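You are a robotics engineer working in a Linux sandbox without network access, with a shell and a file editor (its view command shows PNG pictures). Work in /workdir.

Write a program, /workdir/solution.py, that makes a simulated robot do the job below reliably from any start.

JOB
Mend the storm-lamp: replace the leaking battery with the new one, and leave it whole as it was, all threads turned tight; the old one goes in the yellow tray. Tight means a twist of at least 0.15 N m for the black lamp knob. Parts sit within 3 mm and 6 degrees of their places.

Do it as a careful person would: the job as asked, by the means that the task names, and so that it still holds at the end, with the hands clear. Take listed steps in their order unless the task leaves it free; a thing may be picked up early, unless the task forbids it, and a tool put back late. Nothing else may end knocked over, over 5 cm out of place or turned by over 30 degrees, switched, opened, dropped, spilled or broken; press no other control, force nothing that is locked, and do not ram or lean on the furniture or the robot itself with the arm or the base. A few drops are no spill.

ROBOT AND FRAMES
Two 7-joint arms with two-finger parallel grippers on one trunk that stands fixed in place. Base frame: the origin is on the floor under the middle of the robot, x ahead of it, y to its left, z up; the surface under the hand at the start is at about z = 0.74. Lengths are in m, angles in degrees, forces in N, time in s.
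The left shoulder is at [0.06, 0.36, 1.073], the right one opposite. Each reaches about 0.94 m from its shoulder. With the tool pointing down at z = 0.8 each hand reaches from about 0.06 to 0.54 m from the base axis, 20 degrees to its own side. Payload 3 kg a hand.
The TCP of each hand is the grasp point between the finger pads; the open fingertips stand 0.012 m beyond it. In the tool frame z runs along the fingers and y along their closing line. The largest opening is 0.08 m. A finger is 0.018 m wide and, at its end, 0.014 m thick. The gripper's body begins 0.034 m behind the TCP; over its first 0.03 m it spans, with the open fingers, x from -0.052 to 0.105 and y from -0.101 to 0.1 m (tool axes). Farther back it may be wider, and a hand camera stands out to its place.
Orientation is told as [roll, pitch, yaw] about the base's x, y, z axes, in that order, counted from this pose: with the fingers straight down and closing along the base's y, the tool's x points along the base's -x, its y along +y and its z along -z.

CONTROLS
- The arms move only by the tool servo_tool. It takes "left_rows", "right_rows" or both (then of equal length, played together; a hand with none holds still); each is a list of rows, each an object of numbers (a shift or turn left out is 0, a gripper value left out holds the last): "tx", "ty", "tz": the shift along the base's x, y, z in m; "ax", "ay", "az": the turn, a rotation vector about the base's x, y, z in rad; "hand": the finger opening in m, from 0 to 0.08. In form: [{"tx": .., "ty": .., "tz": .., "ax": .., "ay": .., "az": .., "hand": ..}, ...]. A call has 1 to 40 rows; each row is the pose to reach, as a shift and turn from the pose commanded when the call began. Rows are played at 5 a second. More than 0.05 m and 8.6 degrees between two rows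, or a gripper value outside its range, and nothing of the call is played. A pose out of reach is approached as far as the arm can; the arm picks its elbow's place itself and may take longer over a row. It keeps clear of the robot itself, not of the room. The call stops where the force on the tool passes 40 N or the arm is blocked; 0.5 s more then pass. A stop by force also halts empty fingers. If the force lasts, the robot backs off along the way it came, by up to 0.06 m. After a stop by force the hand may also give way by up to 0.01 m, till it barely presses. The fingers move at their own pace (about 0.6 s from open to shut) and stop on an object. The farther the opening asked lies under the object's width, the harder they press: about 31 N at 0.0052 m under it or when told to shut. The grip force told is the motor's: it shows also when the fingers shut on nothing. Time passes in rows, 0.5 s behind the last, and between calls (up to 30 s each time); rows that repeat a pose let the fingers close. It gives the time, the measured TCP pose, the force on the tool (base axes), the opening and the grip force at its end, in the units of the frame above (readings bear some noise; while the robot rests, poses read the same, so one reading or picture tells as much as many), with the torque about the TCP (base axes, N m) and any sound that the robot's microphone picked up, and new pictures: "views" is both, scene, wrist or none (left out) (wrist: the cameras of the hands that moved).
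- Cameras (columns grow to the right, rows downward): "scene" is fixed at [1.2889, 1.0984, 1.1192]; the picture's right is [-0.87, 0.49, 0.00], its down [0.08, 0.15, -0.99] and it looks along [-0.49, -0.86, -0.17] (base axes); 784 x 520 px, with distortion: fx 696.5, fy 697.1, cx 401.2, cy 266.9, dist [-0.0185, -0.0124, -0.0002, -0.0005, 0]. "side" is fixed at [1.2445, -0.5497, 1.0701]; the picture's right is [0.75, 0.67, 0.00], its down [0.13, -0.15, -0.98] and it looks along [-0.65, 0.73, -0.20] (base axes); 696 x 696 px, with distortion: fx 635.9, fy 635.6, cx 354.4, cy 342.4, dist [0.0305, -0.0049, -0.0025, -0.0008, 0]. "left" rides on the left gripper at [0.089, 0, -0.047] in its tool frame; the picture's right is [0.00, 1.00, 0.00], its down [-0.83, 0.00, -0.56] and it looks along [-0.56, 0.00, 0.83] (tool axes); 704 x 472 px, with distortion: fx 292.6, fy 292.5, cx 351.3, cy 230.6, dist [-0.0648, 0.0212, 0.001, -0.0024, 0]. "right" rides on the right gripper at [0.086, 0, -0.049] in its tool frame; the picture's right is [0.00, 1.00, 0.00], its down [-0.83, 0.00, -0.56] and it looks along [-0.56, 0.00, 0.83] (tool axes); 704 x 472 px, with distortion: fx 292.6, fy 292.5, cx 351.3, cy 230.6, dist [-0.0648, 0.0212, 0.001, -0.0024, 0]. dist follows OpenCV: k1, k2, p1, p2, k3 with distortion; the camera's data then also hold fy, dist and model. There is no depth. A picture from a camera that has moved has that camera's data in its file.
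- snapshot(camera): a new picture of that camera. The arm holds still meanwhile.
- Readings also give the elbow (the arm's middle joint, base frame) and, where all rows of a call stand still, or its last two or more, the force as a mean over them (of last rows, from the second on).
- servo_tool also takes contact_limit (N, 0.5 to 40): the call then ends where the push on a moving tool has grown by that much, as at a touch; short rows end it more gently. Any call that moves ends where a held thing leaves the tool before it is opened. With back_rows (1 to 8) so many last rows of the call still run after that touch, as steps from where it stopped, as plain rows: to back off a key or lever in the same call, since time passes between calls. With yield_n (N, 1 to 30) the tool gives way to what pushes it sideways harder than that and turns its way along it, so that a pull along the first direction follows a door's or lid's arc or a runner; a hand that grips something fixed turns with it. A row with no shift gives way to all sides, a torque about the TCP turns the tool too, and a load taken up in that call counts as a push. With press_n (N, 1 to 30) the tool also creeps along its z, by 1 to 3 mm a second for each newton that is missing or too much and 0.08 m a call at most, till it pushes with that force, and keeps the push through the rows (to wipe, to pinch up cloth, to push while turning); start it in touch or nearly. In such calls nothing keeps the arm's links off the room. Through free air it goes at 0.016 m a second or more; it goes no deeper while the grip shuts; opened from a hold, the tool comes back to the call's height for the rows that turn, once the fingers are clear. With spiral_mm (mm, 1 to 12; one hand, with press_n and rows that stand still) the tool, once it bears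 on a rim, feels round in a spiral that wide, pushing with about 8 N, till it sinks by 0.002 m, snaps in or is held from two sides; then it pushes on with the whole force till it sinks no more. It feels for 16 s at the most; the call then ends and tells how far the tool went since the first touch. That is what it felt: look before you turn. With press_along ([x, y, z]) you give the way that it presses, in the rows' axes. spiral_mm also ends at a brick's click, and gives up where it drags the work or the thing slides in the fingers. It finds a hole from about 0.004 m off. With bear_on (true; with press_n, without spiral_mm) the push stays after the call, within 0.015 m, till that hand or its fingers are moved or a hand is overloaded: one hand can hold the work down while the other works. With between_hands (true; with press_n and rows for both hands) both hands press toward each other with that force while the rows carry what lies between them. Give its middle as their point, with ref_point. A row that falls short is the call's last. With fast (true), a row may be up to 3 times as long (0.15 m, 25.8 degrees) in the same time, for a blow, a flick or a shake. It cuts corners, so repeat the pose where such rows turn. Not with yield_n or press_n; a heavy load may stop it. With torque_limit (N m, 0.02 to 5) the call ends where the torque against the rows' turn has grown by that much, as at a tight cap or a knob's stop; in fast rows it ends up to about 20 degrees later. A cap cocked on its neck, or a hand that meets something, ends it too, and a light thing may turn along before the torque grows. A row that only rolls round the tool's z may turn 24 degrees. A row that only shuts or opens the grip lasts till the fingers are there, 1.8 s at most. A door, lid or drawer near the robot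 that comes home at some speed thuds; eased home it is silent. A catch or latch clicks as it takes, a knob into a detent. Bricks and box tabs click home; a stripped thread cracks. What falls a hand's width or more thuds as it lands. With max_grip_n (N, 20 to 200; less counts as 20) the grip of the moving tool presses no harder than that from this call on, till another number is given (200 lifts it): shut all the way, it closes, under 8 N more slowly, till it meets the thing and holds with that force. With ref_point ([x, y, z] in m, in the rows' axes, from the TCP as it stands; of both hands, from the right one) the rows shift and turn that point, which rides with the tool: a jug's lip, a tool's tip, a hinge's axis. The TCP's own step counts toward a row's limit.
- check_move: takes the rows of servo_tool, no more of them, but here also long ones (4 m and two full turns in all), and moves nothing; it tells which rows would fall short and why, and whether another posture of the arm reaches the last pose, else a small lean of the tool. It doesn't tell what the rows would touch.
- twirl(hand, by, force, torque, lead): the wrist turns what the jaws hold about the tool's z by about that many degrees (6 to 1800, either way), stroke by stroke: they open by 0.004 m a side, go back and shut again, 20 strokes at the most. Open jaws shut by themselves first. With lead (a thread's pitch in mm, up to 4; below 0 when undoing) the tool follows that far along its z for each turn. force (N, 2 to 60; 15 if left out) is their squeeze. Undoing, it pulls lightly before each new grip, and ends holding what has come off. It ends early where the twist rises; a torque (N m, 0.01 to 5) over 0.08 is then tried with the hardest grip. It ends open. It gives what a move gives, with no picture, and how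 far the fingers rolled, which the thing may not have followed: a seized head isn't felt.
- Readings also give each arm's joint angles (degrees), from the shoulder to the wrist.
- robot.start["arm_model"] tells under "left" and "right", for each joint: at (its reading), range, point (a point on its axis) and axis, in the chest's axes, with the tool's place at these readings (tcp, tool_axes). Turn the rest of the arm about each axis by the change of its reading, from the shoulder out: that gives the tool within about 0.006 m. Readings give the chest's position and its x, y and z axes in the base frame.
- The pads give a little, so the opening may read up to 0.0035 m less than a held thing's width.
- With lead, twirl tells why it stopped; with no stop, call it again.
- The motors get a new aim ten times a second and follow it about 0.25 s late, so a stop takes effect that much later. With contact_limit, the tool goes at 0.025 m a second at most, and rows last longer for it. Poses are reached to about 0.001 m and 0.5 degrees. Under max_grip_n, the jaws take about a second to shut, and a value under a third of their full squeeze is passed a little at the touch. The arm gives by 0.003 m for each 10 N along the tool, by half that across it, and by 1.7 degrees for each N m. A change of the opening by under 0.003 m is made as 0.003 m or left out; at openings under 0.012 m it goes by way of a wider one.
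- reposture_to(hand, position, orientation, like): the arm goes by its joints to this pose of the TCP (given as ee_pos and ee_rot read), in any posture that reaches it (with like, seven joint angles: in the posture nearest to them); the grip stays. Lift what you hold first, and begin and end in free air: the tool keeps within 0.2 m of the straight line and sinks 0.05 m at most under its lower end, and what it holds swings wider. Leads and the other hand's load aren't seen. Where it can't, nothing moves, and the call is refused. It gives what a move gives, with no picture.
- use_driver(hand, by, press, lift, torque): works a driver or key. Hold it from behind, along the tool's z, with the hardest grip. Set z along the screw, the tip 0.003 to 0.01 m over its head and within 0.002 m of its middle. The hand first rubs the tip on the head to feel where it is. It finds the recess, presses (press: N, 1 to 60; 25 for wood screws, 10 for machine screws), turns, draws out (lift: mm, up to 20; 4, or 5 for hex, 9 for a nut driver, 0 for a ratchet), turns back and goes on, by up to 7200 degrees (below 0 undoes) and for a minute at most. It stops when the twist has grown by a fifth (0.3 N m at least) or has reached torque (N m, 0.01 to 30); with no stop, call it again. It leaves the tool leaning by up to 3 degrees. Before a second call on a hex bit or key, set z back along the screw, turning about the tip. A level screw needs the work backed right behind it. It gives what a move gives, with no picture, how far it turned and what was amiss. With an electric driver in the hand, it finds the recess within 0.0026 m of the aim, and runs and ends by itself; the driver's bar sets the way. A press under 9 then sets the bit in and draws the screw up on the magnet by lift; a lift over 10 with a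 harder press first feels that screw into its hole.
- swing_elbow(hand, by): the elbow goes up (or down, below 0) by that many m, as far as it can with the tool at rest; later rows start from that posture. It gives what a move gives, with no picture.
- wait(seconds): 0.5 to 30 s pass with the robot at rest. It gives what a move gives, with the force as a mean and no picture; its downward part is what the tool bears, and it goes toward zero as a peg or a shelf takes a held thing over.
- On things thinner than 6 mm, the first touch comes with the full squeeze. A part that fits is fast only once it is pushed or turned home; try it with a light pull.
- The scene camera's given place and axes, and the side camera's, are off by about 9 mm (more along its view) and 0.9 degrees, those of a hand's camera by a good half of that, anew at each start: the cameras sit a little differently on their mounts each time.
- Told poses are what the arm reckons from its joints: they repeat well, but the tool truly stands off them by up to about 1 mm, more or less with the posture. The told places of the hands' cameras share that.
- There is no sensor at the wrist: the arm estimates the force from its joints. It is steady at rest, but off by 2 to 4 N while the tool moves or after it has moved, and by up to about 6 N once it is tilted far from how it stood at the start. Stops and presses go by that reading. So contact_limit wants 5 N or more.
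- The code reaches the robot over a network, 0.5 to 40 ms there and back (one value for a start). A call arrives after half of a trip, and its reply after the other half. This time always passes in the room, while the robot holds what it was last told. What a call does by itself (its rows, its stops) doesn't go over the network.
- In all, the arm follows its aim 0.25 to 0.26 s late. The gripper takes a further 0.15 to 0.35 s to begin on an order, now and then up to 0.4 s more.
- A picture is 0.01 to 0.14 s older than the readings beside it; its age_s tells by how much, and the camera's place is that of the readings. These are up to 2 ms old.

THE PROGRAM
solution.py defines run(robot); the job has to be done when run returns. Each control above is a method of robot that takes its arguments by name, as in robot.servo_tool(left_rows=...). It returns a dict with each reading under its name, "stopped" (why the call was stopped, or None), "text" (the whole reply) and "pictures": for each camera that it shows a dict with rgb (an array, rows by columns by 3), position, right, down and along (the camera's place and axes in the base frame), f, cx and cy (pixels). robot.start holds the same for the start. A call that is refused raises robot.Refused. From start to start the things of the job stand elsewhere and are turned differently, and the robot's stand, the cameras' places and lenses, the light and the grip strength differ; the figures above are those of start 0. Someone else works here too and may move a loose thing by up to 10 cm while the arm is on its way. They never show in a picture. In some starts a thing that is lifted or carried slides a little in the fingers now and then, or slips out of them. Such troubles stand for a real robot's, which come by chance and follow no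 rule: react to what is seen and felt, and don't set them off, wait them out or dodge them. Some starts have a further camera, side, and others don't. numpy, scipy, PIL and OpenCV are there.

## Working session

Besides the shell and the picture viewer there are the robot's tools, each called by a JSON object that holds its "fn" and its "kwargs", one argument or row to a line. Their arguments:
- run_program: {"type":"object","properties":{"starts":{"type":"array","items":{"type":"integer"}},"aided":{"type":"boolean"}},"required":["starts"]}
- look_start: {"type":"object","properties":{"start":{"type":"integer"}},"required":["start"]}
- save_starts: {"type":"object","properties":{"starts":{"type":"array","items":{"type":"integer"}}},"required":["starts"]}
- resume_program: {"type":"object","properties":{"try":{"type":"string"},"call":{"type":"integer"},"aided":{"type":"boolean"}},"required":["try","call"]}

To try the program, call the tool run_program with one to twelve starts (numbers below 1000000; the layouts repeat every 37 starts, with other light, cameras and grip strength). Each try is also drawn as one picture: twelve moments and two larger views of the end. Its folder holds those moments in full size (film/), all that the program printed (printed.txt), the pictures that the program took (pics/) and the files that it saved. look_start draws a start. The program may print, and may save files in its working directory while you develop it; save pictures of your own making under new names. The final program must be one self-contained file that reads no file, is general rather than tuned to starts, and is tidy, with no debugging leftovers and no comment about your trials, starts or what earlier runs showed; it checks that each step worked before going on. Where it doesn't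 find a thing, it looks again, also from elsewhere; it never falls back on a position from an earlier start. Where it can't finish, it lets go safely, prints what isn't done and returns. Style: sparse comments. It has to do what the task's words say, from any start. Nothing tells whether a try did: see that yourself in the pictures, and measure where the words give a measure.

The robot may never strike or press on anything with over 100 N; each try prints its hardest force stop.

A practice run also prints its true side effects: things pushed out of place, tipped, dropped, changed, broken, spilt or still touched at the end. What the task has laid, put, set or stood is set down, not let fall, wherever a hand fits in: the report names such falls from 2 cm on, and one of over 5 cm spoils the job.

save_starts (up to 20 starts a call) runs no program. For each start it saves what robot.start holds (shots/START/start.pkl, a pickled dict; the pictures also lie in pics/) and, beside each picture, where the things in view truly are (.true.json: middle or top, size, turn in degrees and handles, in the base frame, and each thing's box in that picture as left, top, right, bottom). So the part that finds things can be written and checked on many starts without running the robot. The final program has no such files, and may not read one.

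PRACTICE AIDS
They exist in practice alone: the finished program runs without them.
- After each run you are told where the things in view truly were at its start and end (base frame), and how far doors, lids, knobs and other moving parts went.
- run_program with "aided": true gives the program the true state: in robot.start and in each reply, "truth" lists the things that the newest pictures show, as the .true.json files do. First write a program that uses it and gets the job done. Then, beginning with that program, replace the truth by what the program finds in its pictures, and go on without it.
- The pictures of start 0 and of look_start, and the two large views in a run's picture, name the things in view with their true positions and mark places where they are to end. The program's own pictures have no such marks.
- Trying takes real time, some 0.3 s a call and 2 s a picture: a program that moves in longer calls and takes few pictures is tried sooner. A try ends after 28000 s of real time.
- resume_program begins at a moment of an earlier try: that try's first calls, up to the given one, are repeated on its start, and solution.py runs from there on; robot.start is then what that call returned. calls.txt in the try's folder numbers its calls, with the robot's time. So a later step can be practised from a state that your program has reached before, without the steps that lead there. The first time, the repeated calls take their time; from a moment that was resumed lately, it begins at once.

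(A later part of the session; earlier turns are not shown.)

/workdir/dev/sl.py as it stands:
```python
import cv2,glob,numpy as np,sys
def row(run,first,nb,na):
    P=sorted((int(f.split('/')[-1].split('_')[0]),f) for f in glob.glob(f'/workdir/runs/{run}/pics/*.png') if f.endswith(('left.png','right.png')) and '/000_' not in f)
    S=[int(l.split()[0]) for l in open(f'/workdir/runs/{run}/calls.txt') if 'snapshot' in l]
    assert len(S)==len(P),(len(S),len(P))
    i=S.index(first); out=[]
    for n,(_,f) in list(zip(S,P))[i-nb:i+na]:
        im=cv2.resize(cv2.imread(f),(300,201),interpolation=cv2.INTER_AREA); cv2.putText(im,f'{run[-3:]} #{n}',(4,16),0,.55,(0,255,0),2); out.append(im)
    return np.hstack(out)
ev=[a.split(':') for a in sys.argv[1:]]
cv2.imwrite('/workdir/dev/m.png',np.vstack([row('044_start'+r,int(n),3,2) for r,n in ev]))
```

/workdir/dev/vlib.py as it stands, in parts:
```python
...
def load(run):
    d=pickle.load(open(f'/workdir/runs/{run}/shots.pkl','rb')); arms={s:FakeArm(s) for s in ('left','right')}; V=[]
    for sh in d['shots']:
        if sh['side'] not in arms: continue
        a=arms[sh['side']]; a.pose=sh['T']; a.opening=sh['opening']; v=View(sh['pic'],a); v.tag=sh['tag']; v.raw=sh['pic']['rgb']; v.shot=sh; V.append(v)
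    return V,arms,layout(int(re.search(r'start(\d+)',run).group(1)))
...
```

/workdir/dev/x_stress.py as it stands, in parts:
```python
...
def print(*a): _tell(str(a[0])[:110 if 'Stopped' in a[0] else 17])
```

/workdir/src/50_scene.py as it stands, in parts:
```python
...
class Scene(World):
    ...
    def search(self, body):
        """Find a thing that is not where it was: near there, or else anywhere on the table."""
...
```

```bash
cd /workdir; python - <<'E'
import glob,re,pickle
w=lambda a:(a+180)%360-180
for f in sorted(glob.glob('runs/038_*/log.txt')+glob.glob('runs/039_*/log.txt')):
    out=[];last={}
    for l in open(f):
        if '== ' in l:
            t=l.split('== ')[1].strip()
            if any(k in t for k in ('getting','tray','new battery in','turning','housing back','tightening')): out.append('|'+t.split()[0][:3]+t.split()[-2][:3])
        m=re.search(r'pocket yaw (-?\d+)',l)
        if m: out.append(m[1])
    d=pickle.load(open(f.replace('log.txt','log.pkl'),'rb'))['shots']
    T=next((s['truth'] for s in d[::-1] if all(k in s['truth'] for k in ('base','housing','globe','hood'))),None)
    print(f[5:17],[round(w(T[k]['yaw']-T['base']['yaw'])) for k in ('housing','globe','hood')],' '.join(out)[:170])
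E
```

```text
038_start148 [0, 0, 0] |getold 0 0 1 |putthe |putbat 1 |turbas -1 -1 -2 |puthou -1 -1 -1 -1 -1 -1 -1 -1 -1 |tigthe
038_start149 [124, 80, 80] |getold -1 -1 -1 |putthe
038_start150 [0, 2, 1] |getold 0 0 0 |putthe |putbat -1 |turbas -1 -1 -1 |puthou -1 -1 -1 -1 -1 -1 -1 -1 -1 -1 -1 -1 -1 -1 -1 -1 |tigthe
038_start151 [-1, -1, -1] |getold |putthe |putbat 1 |turbas |puthou -1 -0 -0 -0 -0 -0 -0 -0 -0 |tigthe
038_start152 [-3, 5, -7] |getold |putthe |putbat -1 |turbas |puthou -0 -0 -0 -0 |tigthe
038_start153 [-1, 0, 1] |getold 0 0 0 |putthe |putbat 1 |turbas -2 -2 -2 |puthou -0 -0 -0 -0 -0 -0 -0 -0 -0 -0 -0 -0 -0 -0 -0 -0 -0 |tigthe
038_start154 [0, 0, 0] |getold |putthe |putbat -0 |turbas |puthou -2 -2 -2 -2 -2 -2 -2 -2 |tigthe
038_start155 [-1, 0, -2] |getold |putthe |putbat -1 |turbas |puthou -1 -1 -1 -1 -1 -1 -1 -1 -1 |tigthe
038_start156 [-1, 2, 6] |getold |putthe |putbat -1 |turbas |puthou -1 -1 -1 -1 -1 |tigthe
038_start157 [2, 3, 2] |getold |putthe |putbat 0 |turbas |puthou 1 1 1 1 |tigthe
038_start158 [0, 0, 5] |getold -0 -0 -1 |putthe |putbat -1 |turbas 1 1 1 |puthou 0 0 0 0 0 0 0 0 0 0 0 0 0 0 0 0 0 |tigthe
038_start159 [0, -1, -1] |getold -1 -1 -0 |putthe |putbat -1 |turbas -0 -0 0 |puthou 0 0 0 0 0 0 0 0 0 0 0 0 0 0 0 0 |tigthe
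039_start149 [-1, -5, -1] |getold -0 -0 -0 |putthe |putbat 0 |turbas -1 -1 -0 |puthou -1 -1 -1 -1 -1 -1 -2 -2 |tigthe
039_start56/ [2, 3, 1] |getold |putthe |putbat -0 |turbas |puthou |puthou -2 -2 -2 -2 -2 |tigthe
039_start62/ [-3, 2, 0] |getold |putthe |putbat -0 |turbas |puthou -0 -0 -0 -0 -0 -0 -0 -0 -0 -0 -0 -0 -0 -0 -0 -0 |tigthe
```

```bash
cd /workdir; grep -n "print(\|open(\|pickle\|truth\|import \|sleep" solution.py; grep -n "#" solution.py | cut -c1-130; awk 'length>120' solution.py | wc -l; cmp solution.py runs/044_start235/solution.py && echo "same as tried"
```

```text
2:import itertools
3:from collections import namedtuple
4:from contextlib import suppress
5:from functools import partial
7:import cv2
8:import numpy as np
9:from scipy import ndimage
10:from scipy.spatial import ConvexHull
11:from scipy.spatial.transform import Rotation
1085:            self.read_print(body, views)
1135:    def read_print(self, battery, views):
1402:                self.scene.read_print(body, [view])
1831:            print(f"Stopped because {trouble}. Not done: {', '.join(title for title, _ in steps[done:])}.")
1833:    print("The lamp is whole and tight with the new battery in it; the old one is in the tray.")
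26:# ---------------------------------------------------------------- geometry
140:# ---------------------------------------------------------------- the things on the table
141:# Each shape has its origin in the middle of its foot.
290:# Where each part sits in the whole lamp, from the foot of the base.
359:# ---------------------------------------------------------------- arms
369:# Collision spheres (x, y, z, radius): on the upper arm, at the elbow, on the forearm, at the wrist, on the hand.
471:    # ---- clearance
529:    # ---- moves through free air
655:    # ---- straight moves
717:# ---------------------------------------------------------------- vision
967:# ---------------------------------------------------------------- keeping track of things
976:# Places, yaws and leans from which a hand sees its half of the table.
1019:    # ---- in given pictures
1179:    # ---- with new pictures
1238:# ---------------------------------------------------------------- grips and places
1240:# rest: how the thing stands on its place when it is put down with this grip. sequel: a grip to leave room for there.
1242:# The height at which a thing is taken, its widths there, and the squeeze.
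1249:# How low the hand can go over the table, and how far it can lean there.
1300:# Grips that keep the hand off the rod.
1304:# How far a held part stays over the rod, and from how far back the camera sees the lamp past it.
1500:# ---------------------------------------------------------------- the job
1514:    # ---- where things go meanwhile
1568:    # ---- the knob
1640:    # ---- the steps; each may be begun anew
1753:    # ---- after trouble
0
same as tried
```

{"fn": "run_program", "kwargs": {
  "starts": [236,237,238,239,240,241,242,243,244,245,246,247],
  "aided": false
}}

```text
start 236: the program ran to its end; ended at 915 s after 565 calls; force stops 0; side effects: none; picture: runs/045_start236/film.png
truly, at the start (base frame, m): storm lamp base middle [0.837, 0.275, 0.831], turned 57.0 degrees; new battery middle [0.868, 0.438, 0.757], turned -107.0 degrees; red lamp housing middle [0.837, 0.275, 0.816], turned 57.0 degrees; frosted lamp globe middle [0.837, 0.275, 0.845], turned 57.0 degrees; red lamp hood middle [0.837, 0.275, 0.893], turned 57.0 degrees; black lamp knob middle [0.837, 0.275, 0.923], turned 57.0 degrees; scrap top [0.825, -0.138, 0.744], turned 122.0 degrees; storm lamp leaflet middle [0.552, 0.302, 0.873], turned 88.0 degrees; battery board middle [0.772, 0.48, 0.744], turned 74.0 degrees
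truly, at the end (base frame, m): storm lamp base middle [0.841, 0.276, 0.831], turned 55.0 degrees; new battery middle [0.856, 0.296, 0.783], turned 55.0 degrees; red lamp housing middle [0.842, 0.276, 0.816], turned 56.0 degrees; frosted lamp globe middle [0.842, 0.276, 0.845], turned 56.0 degrees; red lamp hood middle [0.841, 0.276, 0.893], turned 56.0 degrees; black lamp knob middle [0.841, 0.276, 0.923], turned 104.0 degrees; leaking battery middle [0.823, -0.138, 0.761], turned 92.0 degrees; scrap top [0.825, -0.138, 0.744], turned 122.0 degrees
The lamp is whole and tight with the new battery in it; the old one is in the tray.

start 237: the program ran to its end; ended at 968 s after 607 calls; force stops 0; side effects: none; picture: runs/045_start237/film.png
truly, at the start (base frame, m): storm lamp base middle [0.736, -0.083, 0.831], turned -76.0 degrees; new battery middle [0.818, -0.218, 0.757], turned 35.0 degrees; red lamp housing middle [0.736, -0.083, 0.816], turned -76.0 degrees; frosted lamp globe middle [0.736, -0.083, 0.845], turned -76.0 degrees; red lamp hood middle [0.736, -0.083, 0.893], turned -76.0 degrees; black lamp knob middle [0.736, -0.083, 0.923], turned -76.0 degrees; scrap top [0.755, 0.32, 0.744], turned -107.0 degrees; battery board middle [0.693, -0.291, 0.744], turned -53.0 degrees; yellow tray middle [0.755, 0.32, 0.751], turned -107.0 degrees
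truly, at the end (base frame, m): storm lamp base middle [0.74, -0.075, 0.831], turned -77.0 degrees; new battery middle [0.746, -0.097, 0.783], turned -77.0 degrees; red lamp housing middle [0.74, -0.074, 0.816], turned -78.0 degrees; frosted lamp globe middle [0.74, -0.074, 0.845], turned -81.0 degrees; red lamp hood middle [0.739, -0.075, 0.893], turned -67.0 degrees; black lamp knob middle [0.74, -0.075, 0.923], turned 155.0 degrees; leaking battery middle [0.756, 0.321, 0.761], turned 133.0 degrees; scrap top [0.755, 0.32, 0.744], turned -107.0 degrees
The lamp is whole and tight with the new battery in it; the old one is in the tray.

start 238: the program ran to its end; ended at 864 s after 558 calls; force stops 0; side effects: none; picture: runs/045_start238/film.png
truly, at the start (base frame, m): storm lamp base middle [0.8, 0.129, 0.831], turned 39.0 degrees; new battery middle [0.852, 0.529, 0.757], turned 133.0 degrees; red lamp housing middle [0.8, 0.129, 0.816], turned 39.0 degrees; frosted lamp globe middle [0.8, 0.129, 0.845], turned 39.0 degrees; red lamp hood middle [0.8, 0.129, 0.893], turned 39.0 degrees; black lamp knob middle [0.8, 0.129, 0.923], turned 39.0 degrees; scrap top [0.764, -0.167, 0.744], turned 59.0 degrees; small orange t-shirt middle [0.588, -0.246, 0.773], its own corners (two of the hem, then the upper outer ends) [[0.653, -0.24, 0.741], [0.605, -0.244, 0.741], [0.555, -0.146, 0.741], [0.642, -0.319, 0.741]], the middle of its top edge [0.508, -0.233, 0.742], 19% lying open; storm lamp leaflet middle [0.584, 0.197, 0.873], turned 93.0 degrees; yellow tray middle [0.764, -0.167, 0.751], turned 59.0 degrees
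truly, at the end (base frame, m): storm lamp base middle [0.801, 0.129, 0.831], turned 40.0 degrees; new battery middle [0.819, 0.144, 0.783], turned 40.0 degrees; red lamp housing middle [0.801, 0.128, 0.816], turned 40.0 degrees; frosted lamp globe middle [0.801, 0.128, 0.845], turned 38.0 degrees; red lamp hood middle [0.801, 0.128, 0.893], turned 39.0 degrees; black lamp knob middle [0.801, 0.129, 0.923], turned -91.0 degrees; leaking battery middle [0.765, -0.169, 0.761], turned 59.0 degrees; scrap top [0.764, -0.167, 0.744], turned 59.0 degrees
The lamp is whole and tight with the new battery in it; the old one is in the tray.

start 239: the program ran to its end; ended at 929 s after 611 calls; force stops 0; side effects: none; picture: runs/045_start239/film.png
truly, at the start (base frame, m): storm lamp base middle [0.747, 0.114, 0.831], turned 60.0 degrees; new battery middle [0.86, 0.361, 0.765], turned 32.0 degrees; red lamp housing middle [0.747, 0.114, 0.816], turned 60.0 degrees; frosted lamp globe middle [0.747, 0.114, 0.845], turned 60.0 degrees; red lamp hood middle [0.747, 0.114, 0.893], turned 60.0 degrees; black lamp knob middle [0.747, 0.114, 0.923], turned 60.0 degrees; scrap top [0.802, -0.255, 0.744], turned 92.0 degrees; storm lamp leaflet middle [0.507, 0.017, 0.873], turned 86.0 degrees; small orange t-shirt middle [0.588, -0.346, 0.773], its own corners (two of the hem, then the upper outer ends) [[0.653, -0.34, 0.741], [0.605, -0.344, 0.741], [0.555, -0.246, 0.741], [0.642, -0.419, 0.741]], the middle of its top edge [0.508, -0.333, 0.742], 19% lying open; yellow tray middle [0.802, -0.255, 0.751], turned 92.0 degrees
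truly, at the end (base frame, m): storm lamp base middle [0.749, 0.115, 0.831], turned 56.0 degrees; new battery middle [0.762, 0.135, 0.783], turned 56.0 degrees; red lamp housing middle [0.749, 0.114, 0.816], turned 55.0 degrees; frosted lamp globe middle [0.748, 0.115, 0.845], turned 55.0 degrees; red lamp hood middle [0.748, 0.115, 0.893], turned 55.0 degrees; black lamp knob middle [0.749, 0.115, 0.923], turned -73.0 degrees; leaking battery middle [0.802, -0.252, 0.761], turned -88.0 degrees; scrap top [0.802, -0.255, 0.744], turned 92.0 degrees
The lamp is whole and tight with the new battery in it; the old one is in the tray.

start 240: the program ran to its end; ended at 860 s after 554 calls; force stops 0; side effects: none; picture: runs/045_start240/film.png
truly, at the start (base frame, m): storm lamp base middle [0.686, -0.114, 0.831], turned -126.0 degrees; new battery middle [0.729, -0.36, 0.762], turned 5.0 degrees; red lamp housing middle [0.686, -0.114, 0.816], turned -126.0 degrees; frosted lamp globe middle [0.686, -0.114, 0.845], turned -126.0 degrees; red lamp hood middle [0.686, -0.114, 0.893], turned -126.0 degrees; black lamp knob middle [0.686, -0.114, 0.923], turned -126.0 degrees; scrap top [0.738, 0.107, 0.744], turned -84.0 degrees; yellow tray middle [0.738, 0.107, 0.751], turned -84.0 degrees; battery board middle [0.77, -0.42, 0.744], turned -60.0 degrees
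truly, at the end (base frame, m): storm lamp base middle [0.689, -0.113, 0.831], turned -126.0 degrees; new battery middle [0.675, -0.132, 0.783], turned -126.0 degrees; red lamp housing middle [0.688, -0.113, 0.816], turned -125.0 degrees; frosted lamp globe middle [0.689, -0.113, 0.845], turned -128.0 degrees; red lamp hood middle [0.688, -0.113, 0.893], turned -124.0 degrees; black lamp knob middle [0.689, -0.113, 0.923], turned 107.0 degrees; leaking battery middle [0.738, 0.106, 0.761], turned -144.0 degrees; scrap top [0.738, 0.107, 0.744], turned -84.0 degrees
The lamp is whole and tight with the new battery in it; the old one is in the tray.

start 241: the program ran to its end; ended at 874 s after 548 calls; force stops 0; side effects: none; picture: runs/045_start241/film.png
truly, at the start (base frame, m): storm lamp base middle [0.854, 0.3, 0.831], turned 133.0 degrees; new battery middle [0.911, 0.435, 0.757], turned 62.0 degrees; red lamp housing middle [0.854, 0.3, 0.816], turned 133.0 degrees; frosted lamp globe middle [0.854, 0.3, 0.845], turned 133.0 degrees; red lamp hood middle [0.854, 0.3, 0.893], turned 133.0 degrees; black lamp knob middle [0.854, 0.3, 0.923], turned 133.0 degrees; scrap top [0.833, -0.144, 0.744], turned 112.0 degrees; storm lamp leaflet middle [0.535, 0.245, 0.873], turned 94.0 degrees; small orange t-shirt middle [0.638, -0.196, 0.773], its own corners (two of the hem, then the upper outer ends) [[0.703, -0.19, 0.741], [0.655, -0.194, 0.741], [0.605, -0.096, 0.741], [0.692, -0.269, 0.741]], the middle of its top edge [0.558, -0.183, 0.742], 19% lying open
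truly, at the end (base frame, m): storm lamp base middle [0.856, 0.301, 0.831], turned 131.0 degrees; new battery middle [0.84, 0.32, 0.783], turned 131.0 degrees; red lamp housing middle [0.855, 0.302, 0.816], turned 131.0 degrees; frosted lamp globe middle [0.856, 0.302, 0.845], turned 132.0 degrees; red lamp hood middle [0.855, 0.302, 0.893], turned 132.0 degrees; black lamp knob middle [0.856, 0.301, 0.923], turned 123.0 degrees; leaking battery middle [0.832, -0.145, 0.761], turned -8.0 degrees; scrap top [0.833, -0.144, 0.744], turned 112.0 degrees
The lamp is whole and tight with the new battery in it; the old one is in the tray.

start 242: the program ran to its end; ended at 826 s after 525 calls; force stops 0; side effects: none; picture: runs/045_start242/film.png
truly, at the start (base frame, m): storm lamp base middle [0.736, 0.19, 0.831], turned 130.0 degrees; new battery middle [0.87, 0.38, 0.757], turned 60.0 degrees; red lamp housing middle [0.736, 0.19, 0.816], turned 130.0 degrees; frosted lamp globe middle [0.736, 0.19, 0.845], turned 130.0 degrees; red lamp hood middle [0.736, 0.19, 0.893], turned 130.0 degrees; black lamp knob middle [0.736, 0.19, 0.923], turned 130.0 degrees; scrap top [0.83, -0.168, 0.744], turned 92.0 degrees; small orange t-shirt middle [0.588, -0.246, 0.773], its own corners (two of the hem, then the upper outer ends) [[0.653, -0.24, 0.741], [0.605, -0.244, 0.741], [0.555, -0.146, 0.741], [0.642, -0.319, 0.741]], the middle of its top edge [0.508, -0.233, 0.742], 19% lying open; storm lamp leaflet middle [0.486, 0.207, 0.873], turned 90.0 degrees; yellow tray middle [0.83, -0.168, 0.751], turned 92.0 degrees
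truly, at the end (base frame, m): storm lamp base middle [0.737, 0.189, 0.831], turned 127.0 degrees; new battery middle [0.721, 0.209, 0.783], turned 128.0 degrees; red lamp housing middle [0.736, 0.189, 0.816], turned 127.0 degrees; frosted lamp globe middle [0.735, 0.189, 0.845], turned 127.0 degrees; red lamp hood middle [0.736, 0.19, 0.893], turned 127.0 degrees; black lamp knob middle [0.737, 0.189, 0.923], turned -8.0 degrees; leaking battery middle [0.832, -0.166, 0.761], turned 31.0 degrees; scrap top [0.83, -0.168, 0.744], turned 92.0 degrees
The lamp is whole and tight with the new battery in it; the old one is in the tray.

start 243: the program ran to its end; ended at 873 s after 535 calls; force stops 0; side effects: none; picture: runs/045_start243/film.png
truly, at the start (base frame, m): storm lamp base middle [0.715, 0.202, 0.831], turned 123.0 degrees; new battery middle [0.824, 0.498, 0.765], turned 51.0 degrees; red lamp housing middle [0.715, 0.202, 0.816], turned 123.0 degrees; frosted lamp globe middle [0.715, 0.202, 0.845], turned 123.0 degrees; red lamp hood middle [0.715, 0.202, 0.893], turned 123.0 degrees; black lamp knob middle [0.715, 0.202, 0.923], turned 123.0 degrees; scrap top [0.827, -0.176, 0.744], turned 118.0 degrees; small orange t-shirt middle [0.588, -0.246, 0.773], its own corners (two of the hem, then the upper outer ends) [[0.653, -0.24, 0.741], [0.605, -0.244, 0.741], [0.555, -0.146, 0.741], [0.642, -0.319, 0.741]], the middle of its top edge [0.508, -0.233, 0.742], 19% lying open; storm lamp leaflet middle [0.491, 0.203, 0.873], turned 94.0 degrees
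truly, at the end (base frame, m): storm lamp base middle [0.716, 0.204, 0.831], turned 121.0 degrees; new battery middle [0.704, 0.225, 0.783], turned 121.0 degrees; red lamp housing middle [0.716, 0.204, 0.816], turned 119.0 degrees; frosted lamp globe middle [0.716, 0.204, 0.845], turned 119.0 degrees; red lamp hood middle [0.717, 0.204, 0.893], turned 118.0 degrees; black lamp knob middle [0.716, 0.204, 0.923], turned -24.0 degrees; leaking battery middle [0.827, -0.175, 0.761], turned -2.0 degrees; scrap top [0.827, -0.176, 0.744], turned 118.0 degrees
The lamp is whole and tight with the new battery in it; the old one is in the tray.

start 244: the program ran to its end; ended at 854 s after 556 calls; force stops 0; side effects: none; picture: runs/045_start244/film.png
truly, at the start (base frame, m): storm lamp base middle [0.697, 0.147, 0.831], turned 51.0 degrees; new battery middle [0.86, 0.215, 0.757], turned 178.0 degrees; red lamp housing middle [0.697, 0.147, 0.816], turned 51.0 degrees; frosted lamp globe middle [0.697, 0.147, 0.845], turned 51.0 degrees; red lamp hood middle [0.697, 0.147, 0.893], turned 51.0 degrees; black lamp knob middle [0.697, 0.147, 0.923], turned 51.0 degrees; scrap top [0.821, -0.24, 0.744], turned 103.0 degrees; storm lamp leaflet middle [0.487, 0.033, 0.873], turned 86.0 degrees; small orange t-shirt middle [0.588, -0.346, 0.773], its own corners (two of the hem, then the upper outer ends) [[0.653, -0.34, 0.741], [0.605, -0.344, 0.741], [0.555, -0.246, 0.741], [0.642, -0.419, 0.741]], the middle of its top edge [0.508, -0.333, 0.742], 19% lying open; battery board middle [0.794, 0.326, 0.744], turned 79.0 degrees; yellow tray middle [0.821, -0.24, 0.751], turned 103.0 degrees
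truly, at the end (base frame, m): storm lamp base middle [0.702, 0.147, 0.831], turned 45.0 degrees; new battery middle [0.72, 0.165, 0.783], turned 45.0 degrees; red lamp housing middle [0.703, 0.147, 0.816], turned 42.0 degrees; frosted lamp globe middle [0.702, 0.147, 0.845], turned 40.0 degrees; red lamp hood middle [0.702, 0.148, 0.893], turned 40.0 degrees; black lamp knob middle [0.702, 0.147, 0.923], turned -85.0 degrees; leaking battery middle [0.818, -0.241, 0.761], turned -17.0 degrees; scrap top [0.821, -0.24, 0.744], turned 103.0 degrees
The lamp is whole and tight with the new battery in it; the old one is in the tray.

start 245: the program ran to its end; ended at 849 s after 547 calls; force stops 0; side effects: none; picture: runs/045_start245/film.png
truly, at the start (base frame, m): storm lamp base middle [0.634, -0.16, 0.831], turned -108.0 degrees; new battery middle [0.683, -0.419, 0.765], turned 7.0 degrees; red lamp housing middle [0.634, -0.16, 0.816], turned -108.0 degrees; frosted lamp globe middle [0.634, -0.16, 0.845], turned -108.0 degrees; red lamp hood middle [0.634, -0.16, 0.893], turned -108.0 degrees; black lamp knob middle [0.634, -0.16, 0.923], turned -108.0 degrees; scrap top [0.708, 0.198, 0.744], turned -89.0 degrees; yellow tray middle [0.708, 0.198, 0.751], turned -89.0 degrees
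truly, at the end (base frame, m): storm lamp base middle [0.638, -0.157, 0.831], turned -110.0 degrees; new battery middle [0.63, -0.181, 0.783], turned -110.0 degrees; red lamp housing middle [0.639, -0.158, 0.816], turned -109.0 degrees; frosted lamp globe middle [0.639, -0.159, 0.845], turned -110.0 degrees; red lamp hood middle [0.639, -0.158, 0.893], turned -110.0 degrees; black lamp knob middle [0.638, -0.157, 0.923], turned 121.0 degrees; leaking battery middle [0.708, 0.198, 0.761], turned -89.0 degrees; scrap top [0.708, 0.198, 0.744], turned -89.0 degrees
The lamp is whole and tight with the new battery in it; the old one is in the tray.

start 246: the program ran to its end; ended at 858 s after 566 calls; force stops 0; side effects: none; picture: runs/045_start246/film.png
truly, at the start (base frame, m): storm lamp base middle [0.771, -0.129, 0.831], turned -65.0 degrees; new battery middle [0.72, -0.296, 0.765], turned 36.0 degrees; red lamp housing middle [0.771, -0.129, 0.816], turned -65.0 degrees; frosted lamp globe middle [0.771, -0.129, 0.845], turned -65.0 degrees; red lamp hood middle [0.771, -0.129, 0.893], turned -65.0 degrees; black lamp knob middle [0.771, -0.129, 0.923], turned -65.0 degrees; scrap top [0.691, 0.196, 0.744], turned -82.0 degrees; yellow tray middle [0.691, 0.196, 0.751], turned -82.0 degrees
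truly, at the end (base frame, m): storm lamp base middle [0.771, -0.131, 0.831], turned -65.0 degrees; new battery middle [0.781, -0.153, 0.783], turned -65.0 degrees; red lamp housing middle [0.771, -0.131, 0.816], turned -64.0 degrees; frosted lamp globe middle [0.771, -0.131, 0.845], turned -64.0 degrees; red lamp hood middle [0.771, -0.131, 0.893], turned -64.0 degrees; black lamp knob middle [0.771, -0.131, 0.923], turned 160.0 degrees; leaking battery middle [0.693, 0.196, 0.761], turned 38.0 degrees; scrap top [0.691, 0.196, 0.744], turned -82.0 degrees
The lamp is whole and tight with the new battery in it; the old one is in the tray.

start 247: the program ran to its end; ended at 824 s after 528 calls; force stops 0; side effects: none; picture: runs/045_start247/film.png
truly, at the start (base frame, m): storm lamp base middle [0.845, 0.21, 0.831], turned 134.0 degrees; new battery middle [0.814, 0.374, 0.765], turned -126.0 degrees; red lamp housing middle [0.845, 0.21, 0.816], turned 134.0 degrees; frosted lamp globe middle [0.845, 0.21, 0.845], turned 134.0 degrees; red lamp hood middle [0.845, 0.21, 0.893], turned 134.0 degrees; black lamp knob middle [0.845, 0.21, 0.923], turned 134.0 degrees; scrap top [0.802, -0.177, 0.744], turned 120.0 degrees; small orange t-shirt middle [0.588, -0.246, 0.773], its own corners (two of the hem, then the upper outer ends) [[0.653, -0.24, 0.741], [0.605, -0.244, 0.741], [0.555, -0.146, 0.741], [0.642, -0.319, 0.741]], the middle of its top edge [0.508, -0.233, 0.742], 19% lying open; storm lamp leaflet middle [0.564, 0.138, 0.873], turned 98.0 degrees; yellow tray middle [0.802, -0.177, 0.751], turned 120.0 degrees
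truly, at the end (base frame, m): storm lamp base middle [0.845, 0.207, 0.831], turned 131.0 degrees; new battery middle [0.83, 0.224, 0.783], turned 131.0 degrees; red lamp housing middle [0.845, 0.206, 0.816], turned 132.0 degrees; frosted lamp globe middle [0.845, 0.206, 0.845], turned 132.0 degrees; red lamp hood middle [0.845, 0.206, 0.893], turned 136.0 degrees; black lamp knob middle [0.845, 0.207, 0.923], turned 1.0 degrees; leaking battery middle [0.801, -0.177, 0.761], turned 180.0 degrees; scrap top [0.802, -0.177, 0.744], turned 120.0 degrees
The lamp is whole and tight with the new battery in it; the old one is in the tray.
```

```bash
cd /workdir; python - <<'E'
import glob
ev=[]
for r in sorted(glob.glob('/workdir/runs/045_*')):
    L=[l.split() for l in open(r+'/calls.txt')]
    out=[];run=0;start=None
    for l in L:
        k=l[3]
        if k=='snapshot':
            if run==0: start=l
            run+=1
        elif k!='reposture_to':
            if run>=4 and int(start[0])>20: out.append((start[0],start[1],run)); ev.append(f'{r[-3:]}:{start[0]}')
            run=0
    print(r[-3:],sum(l[3]=='snapshot' for l in L),out)
open('/tmp/ev','w').write(' '.join(ev))
E
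sed -i 's/044_start/045_start/' dev/sl.py; python dev/sl.py $(cat /tmp/ev)
```

```text
236 103 []
237 117 [('361', '588.8', 4)]
238 104 []
239 107 []
240 98 []
241 102 []
242 101 []
243 105 []
244 98 []
245 101 []
246 103 []
247 97 []
```

View /workdir/dev/m.png

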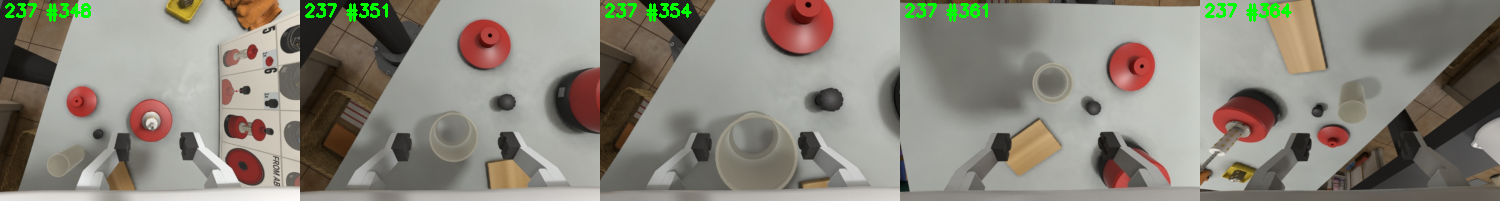

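View /workdir/runs/045_start237/film.png

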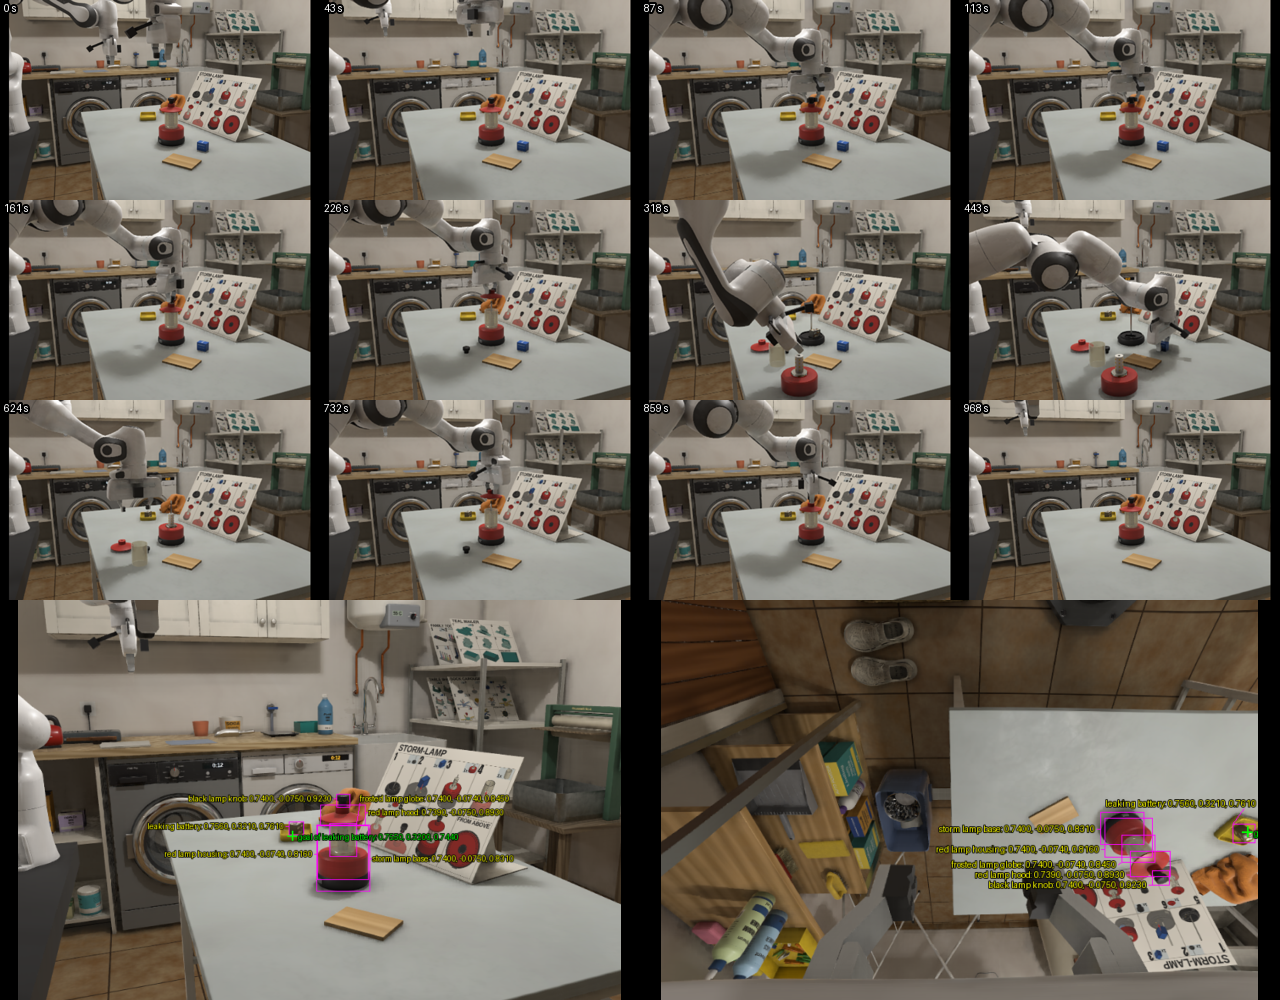

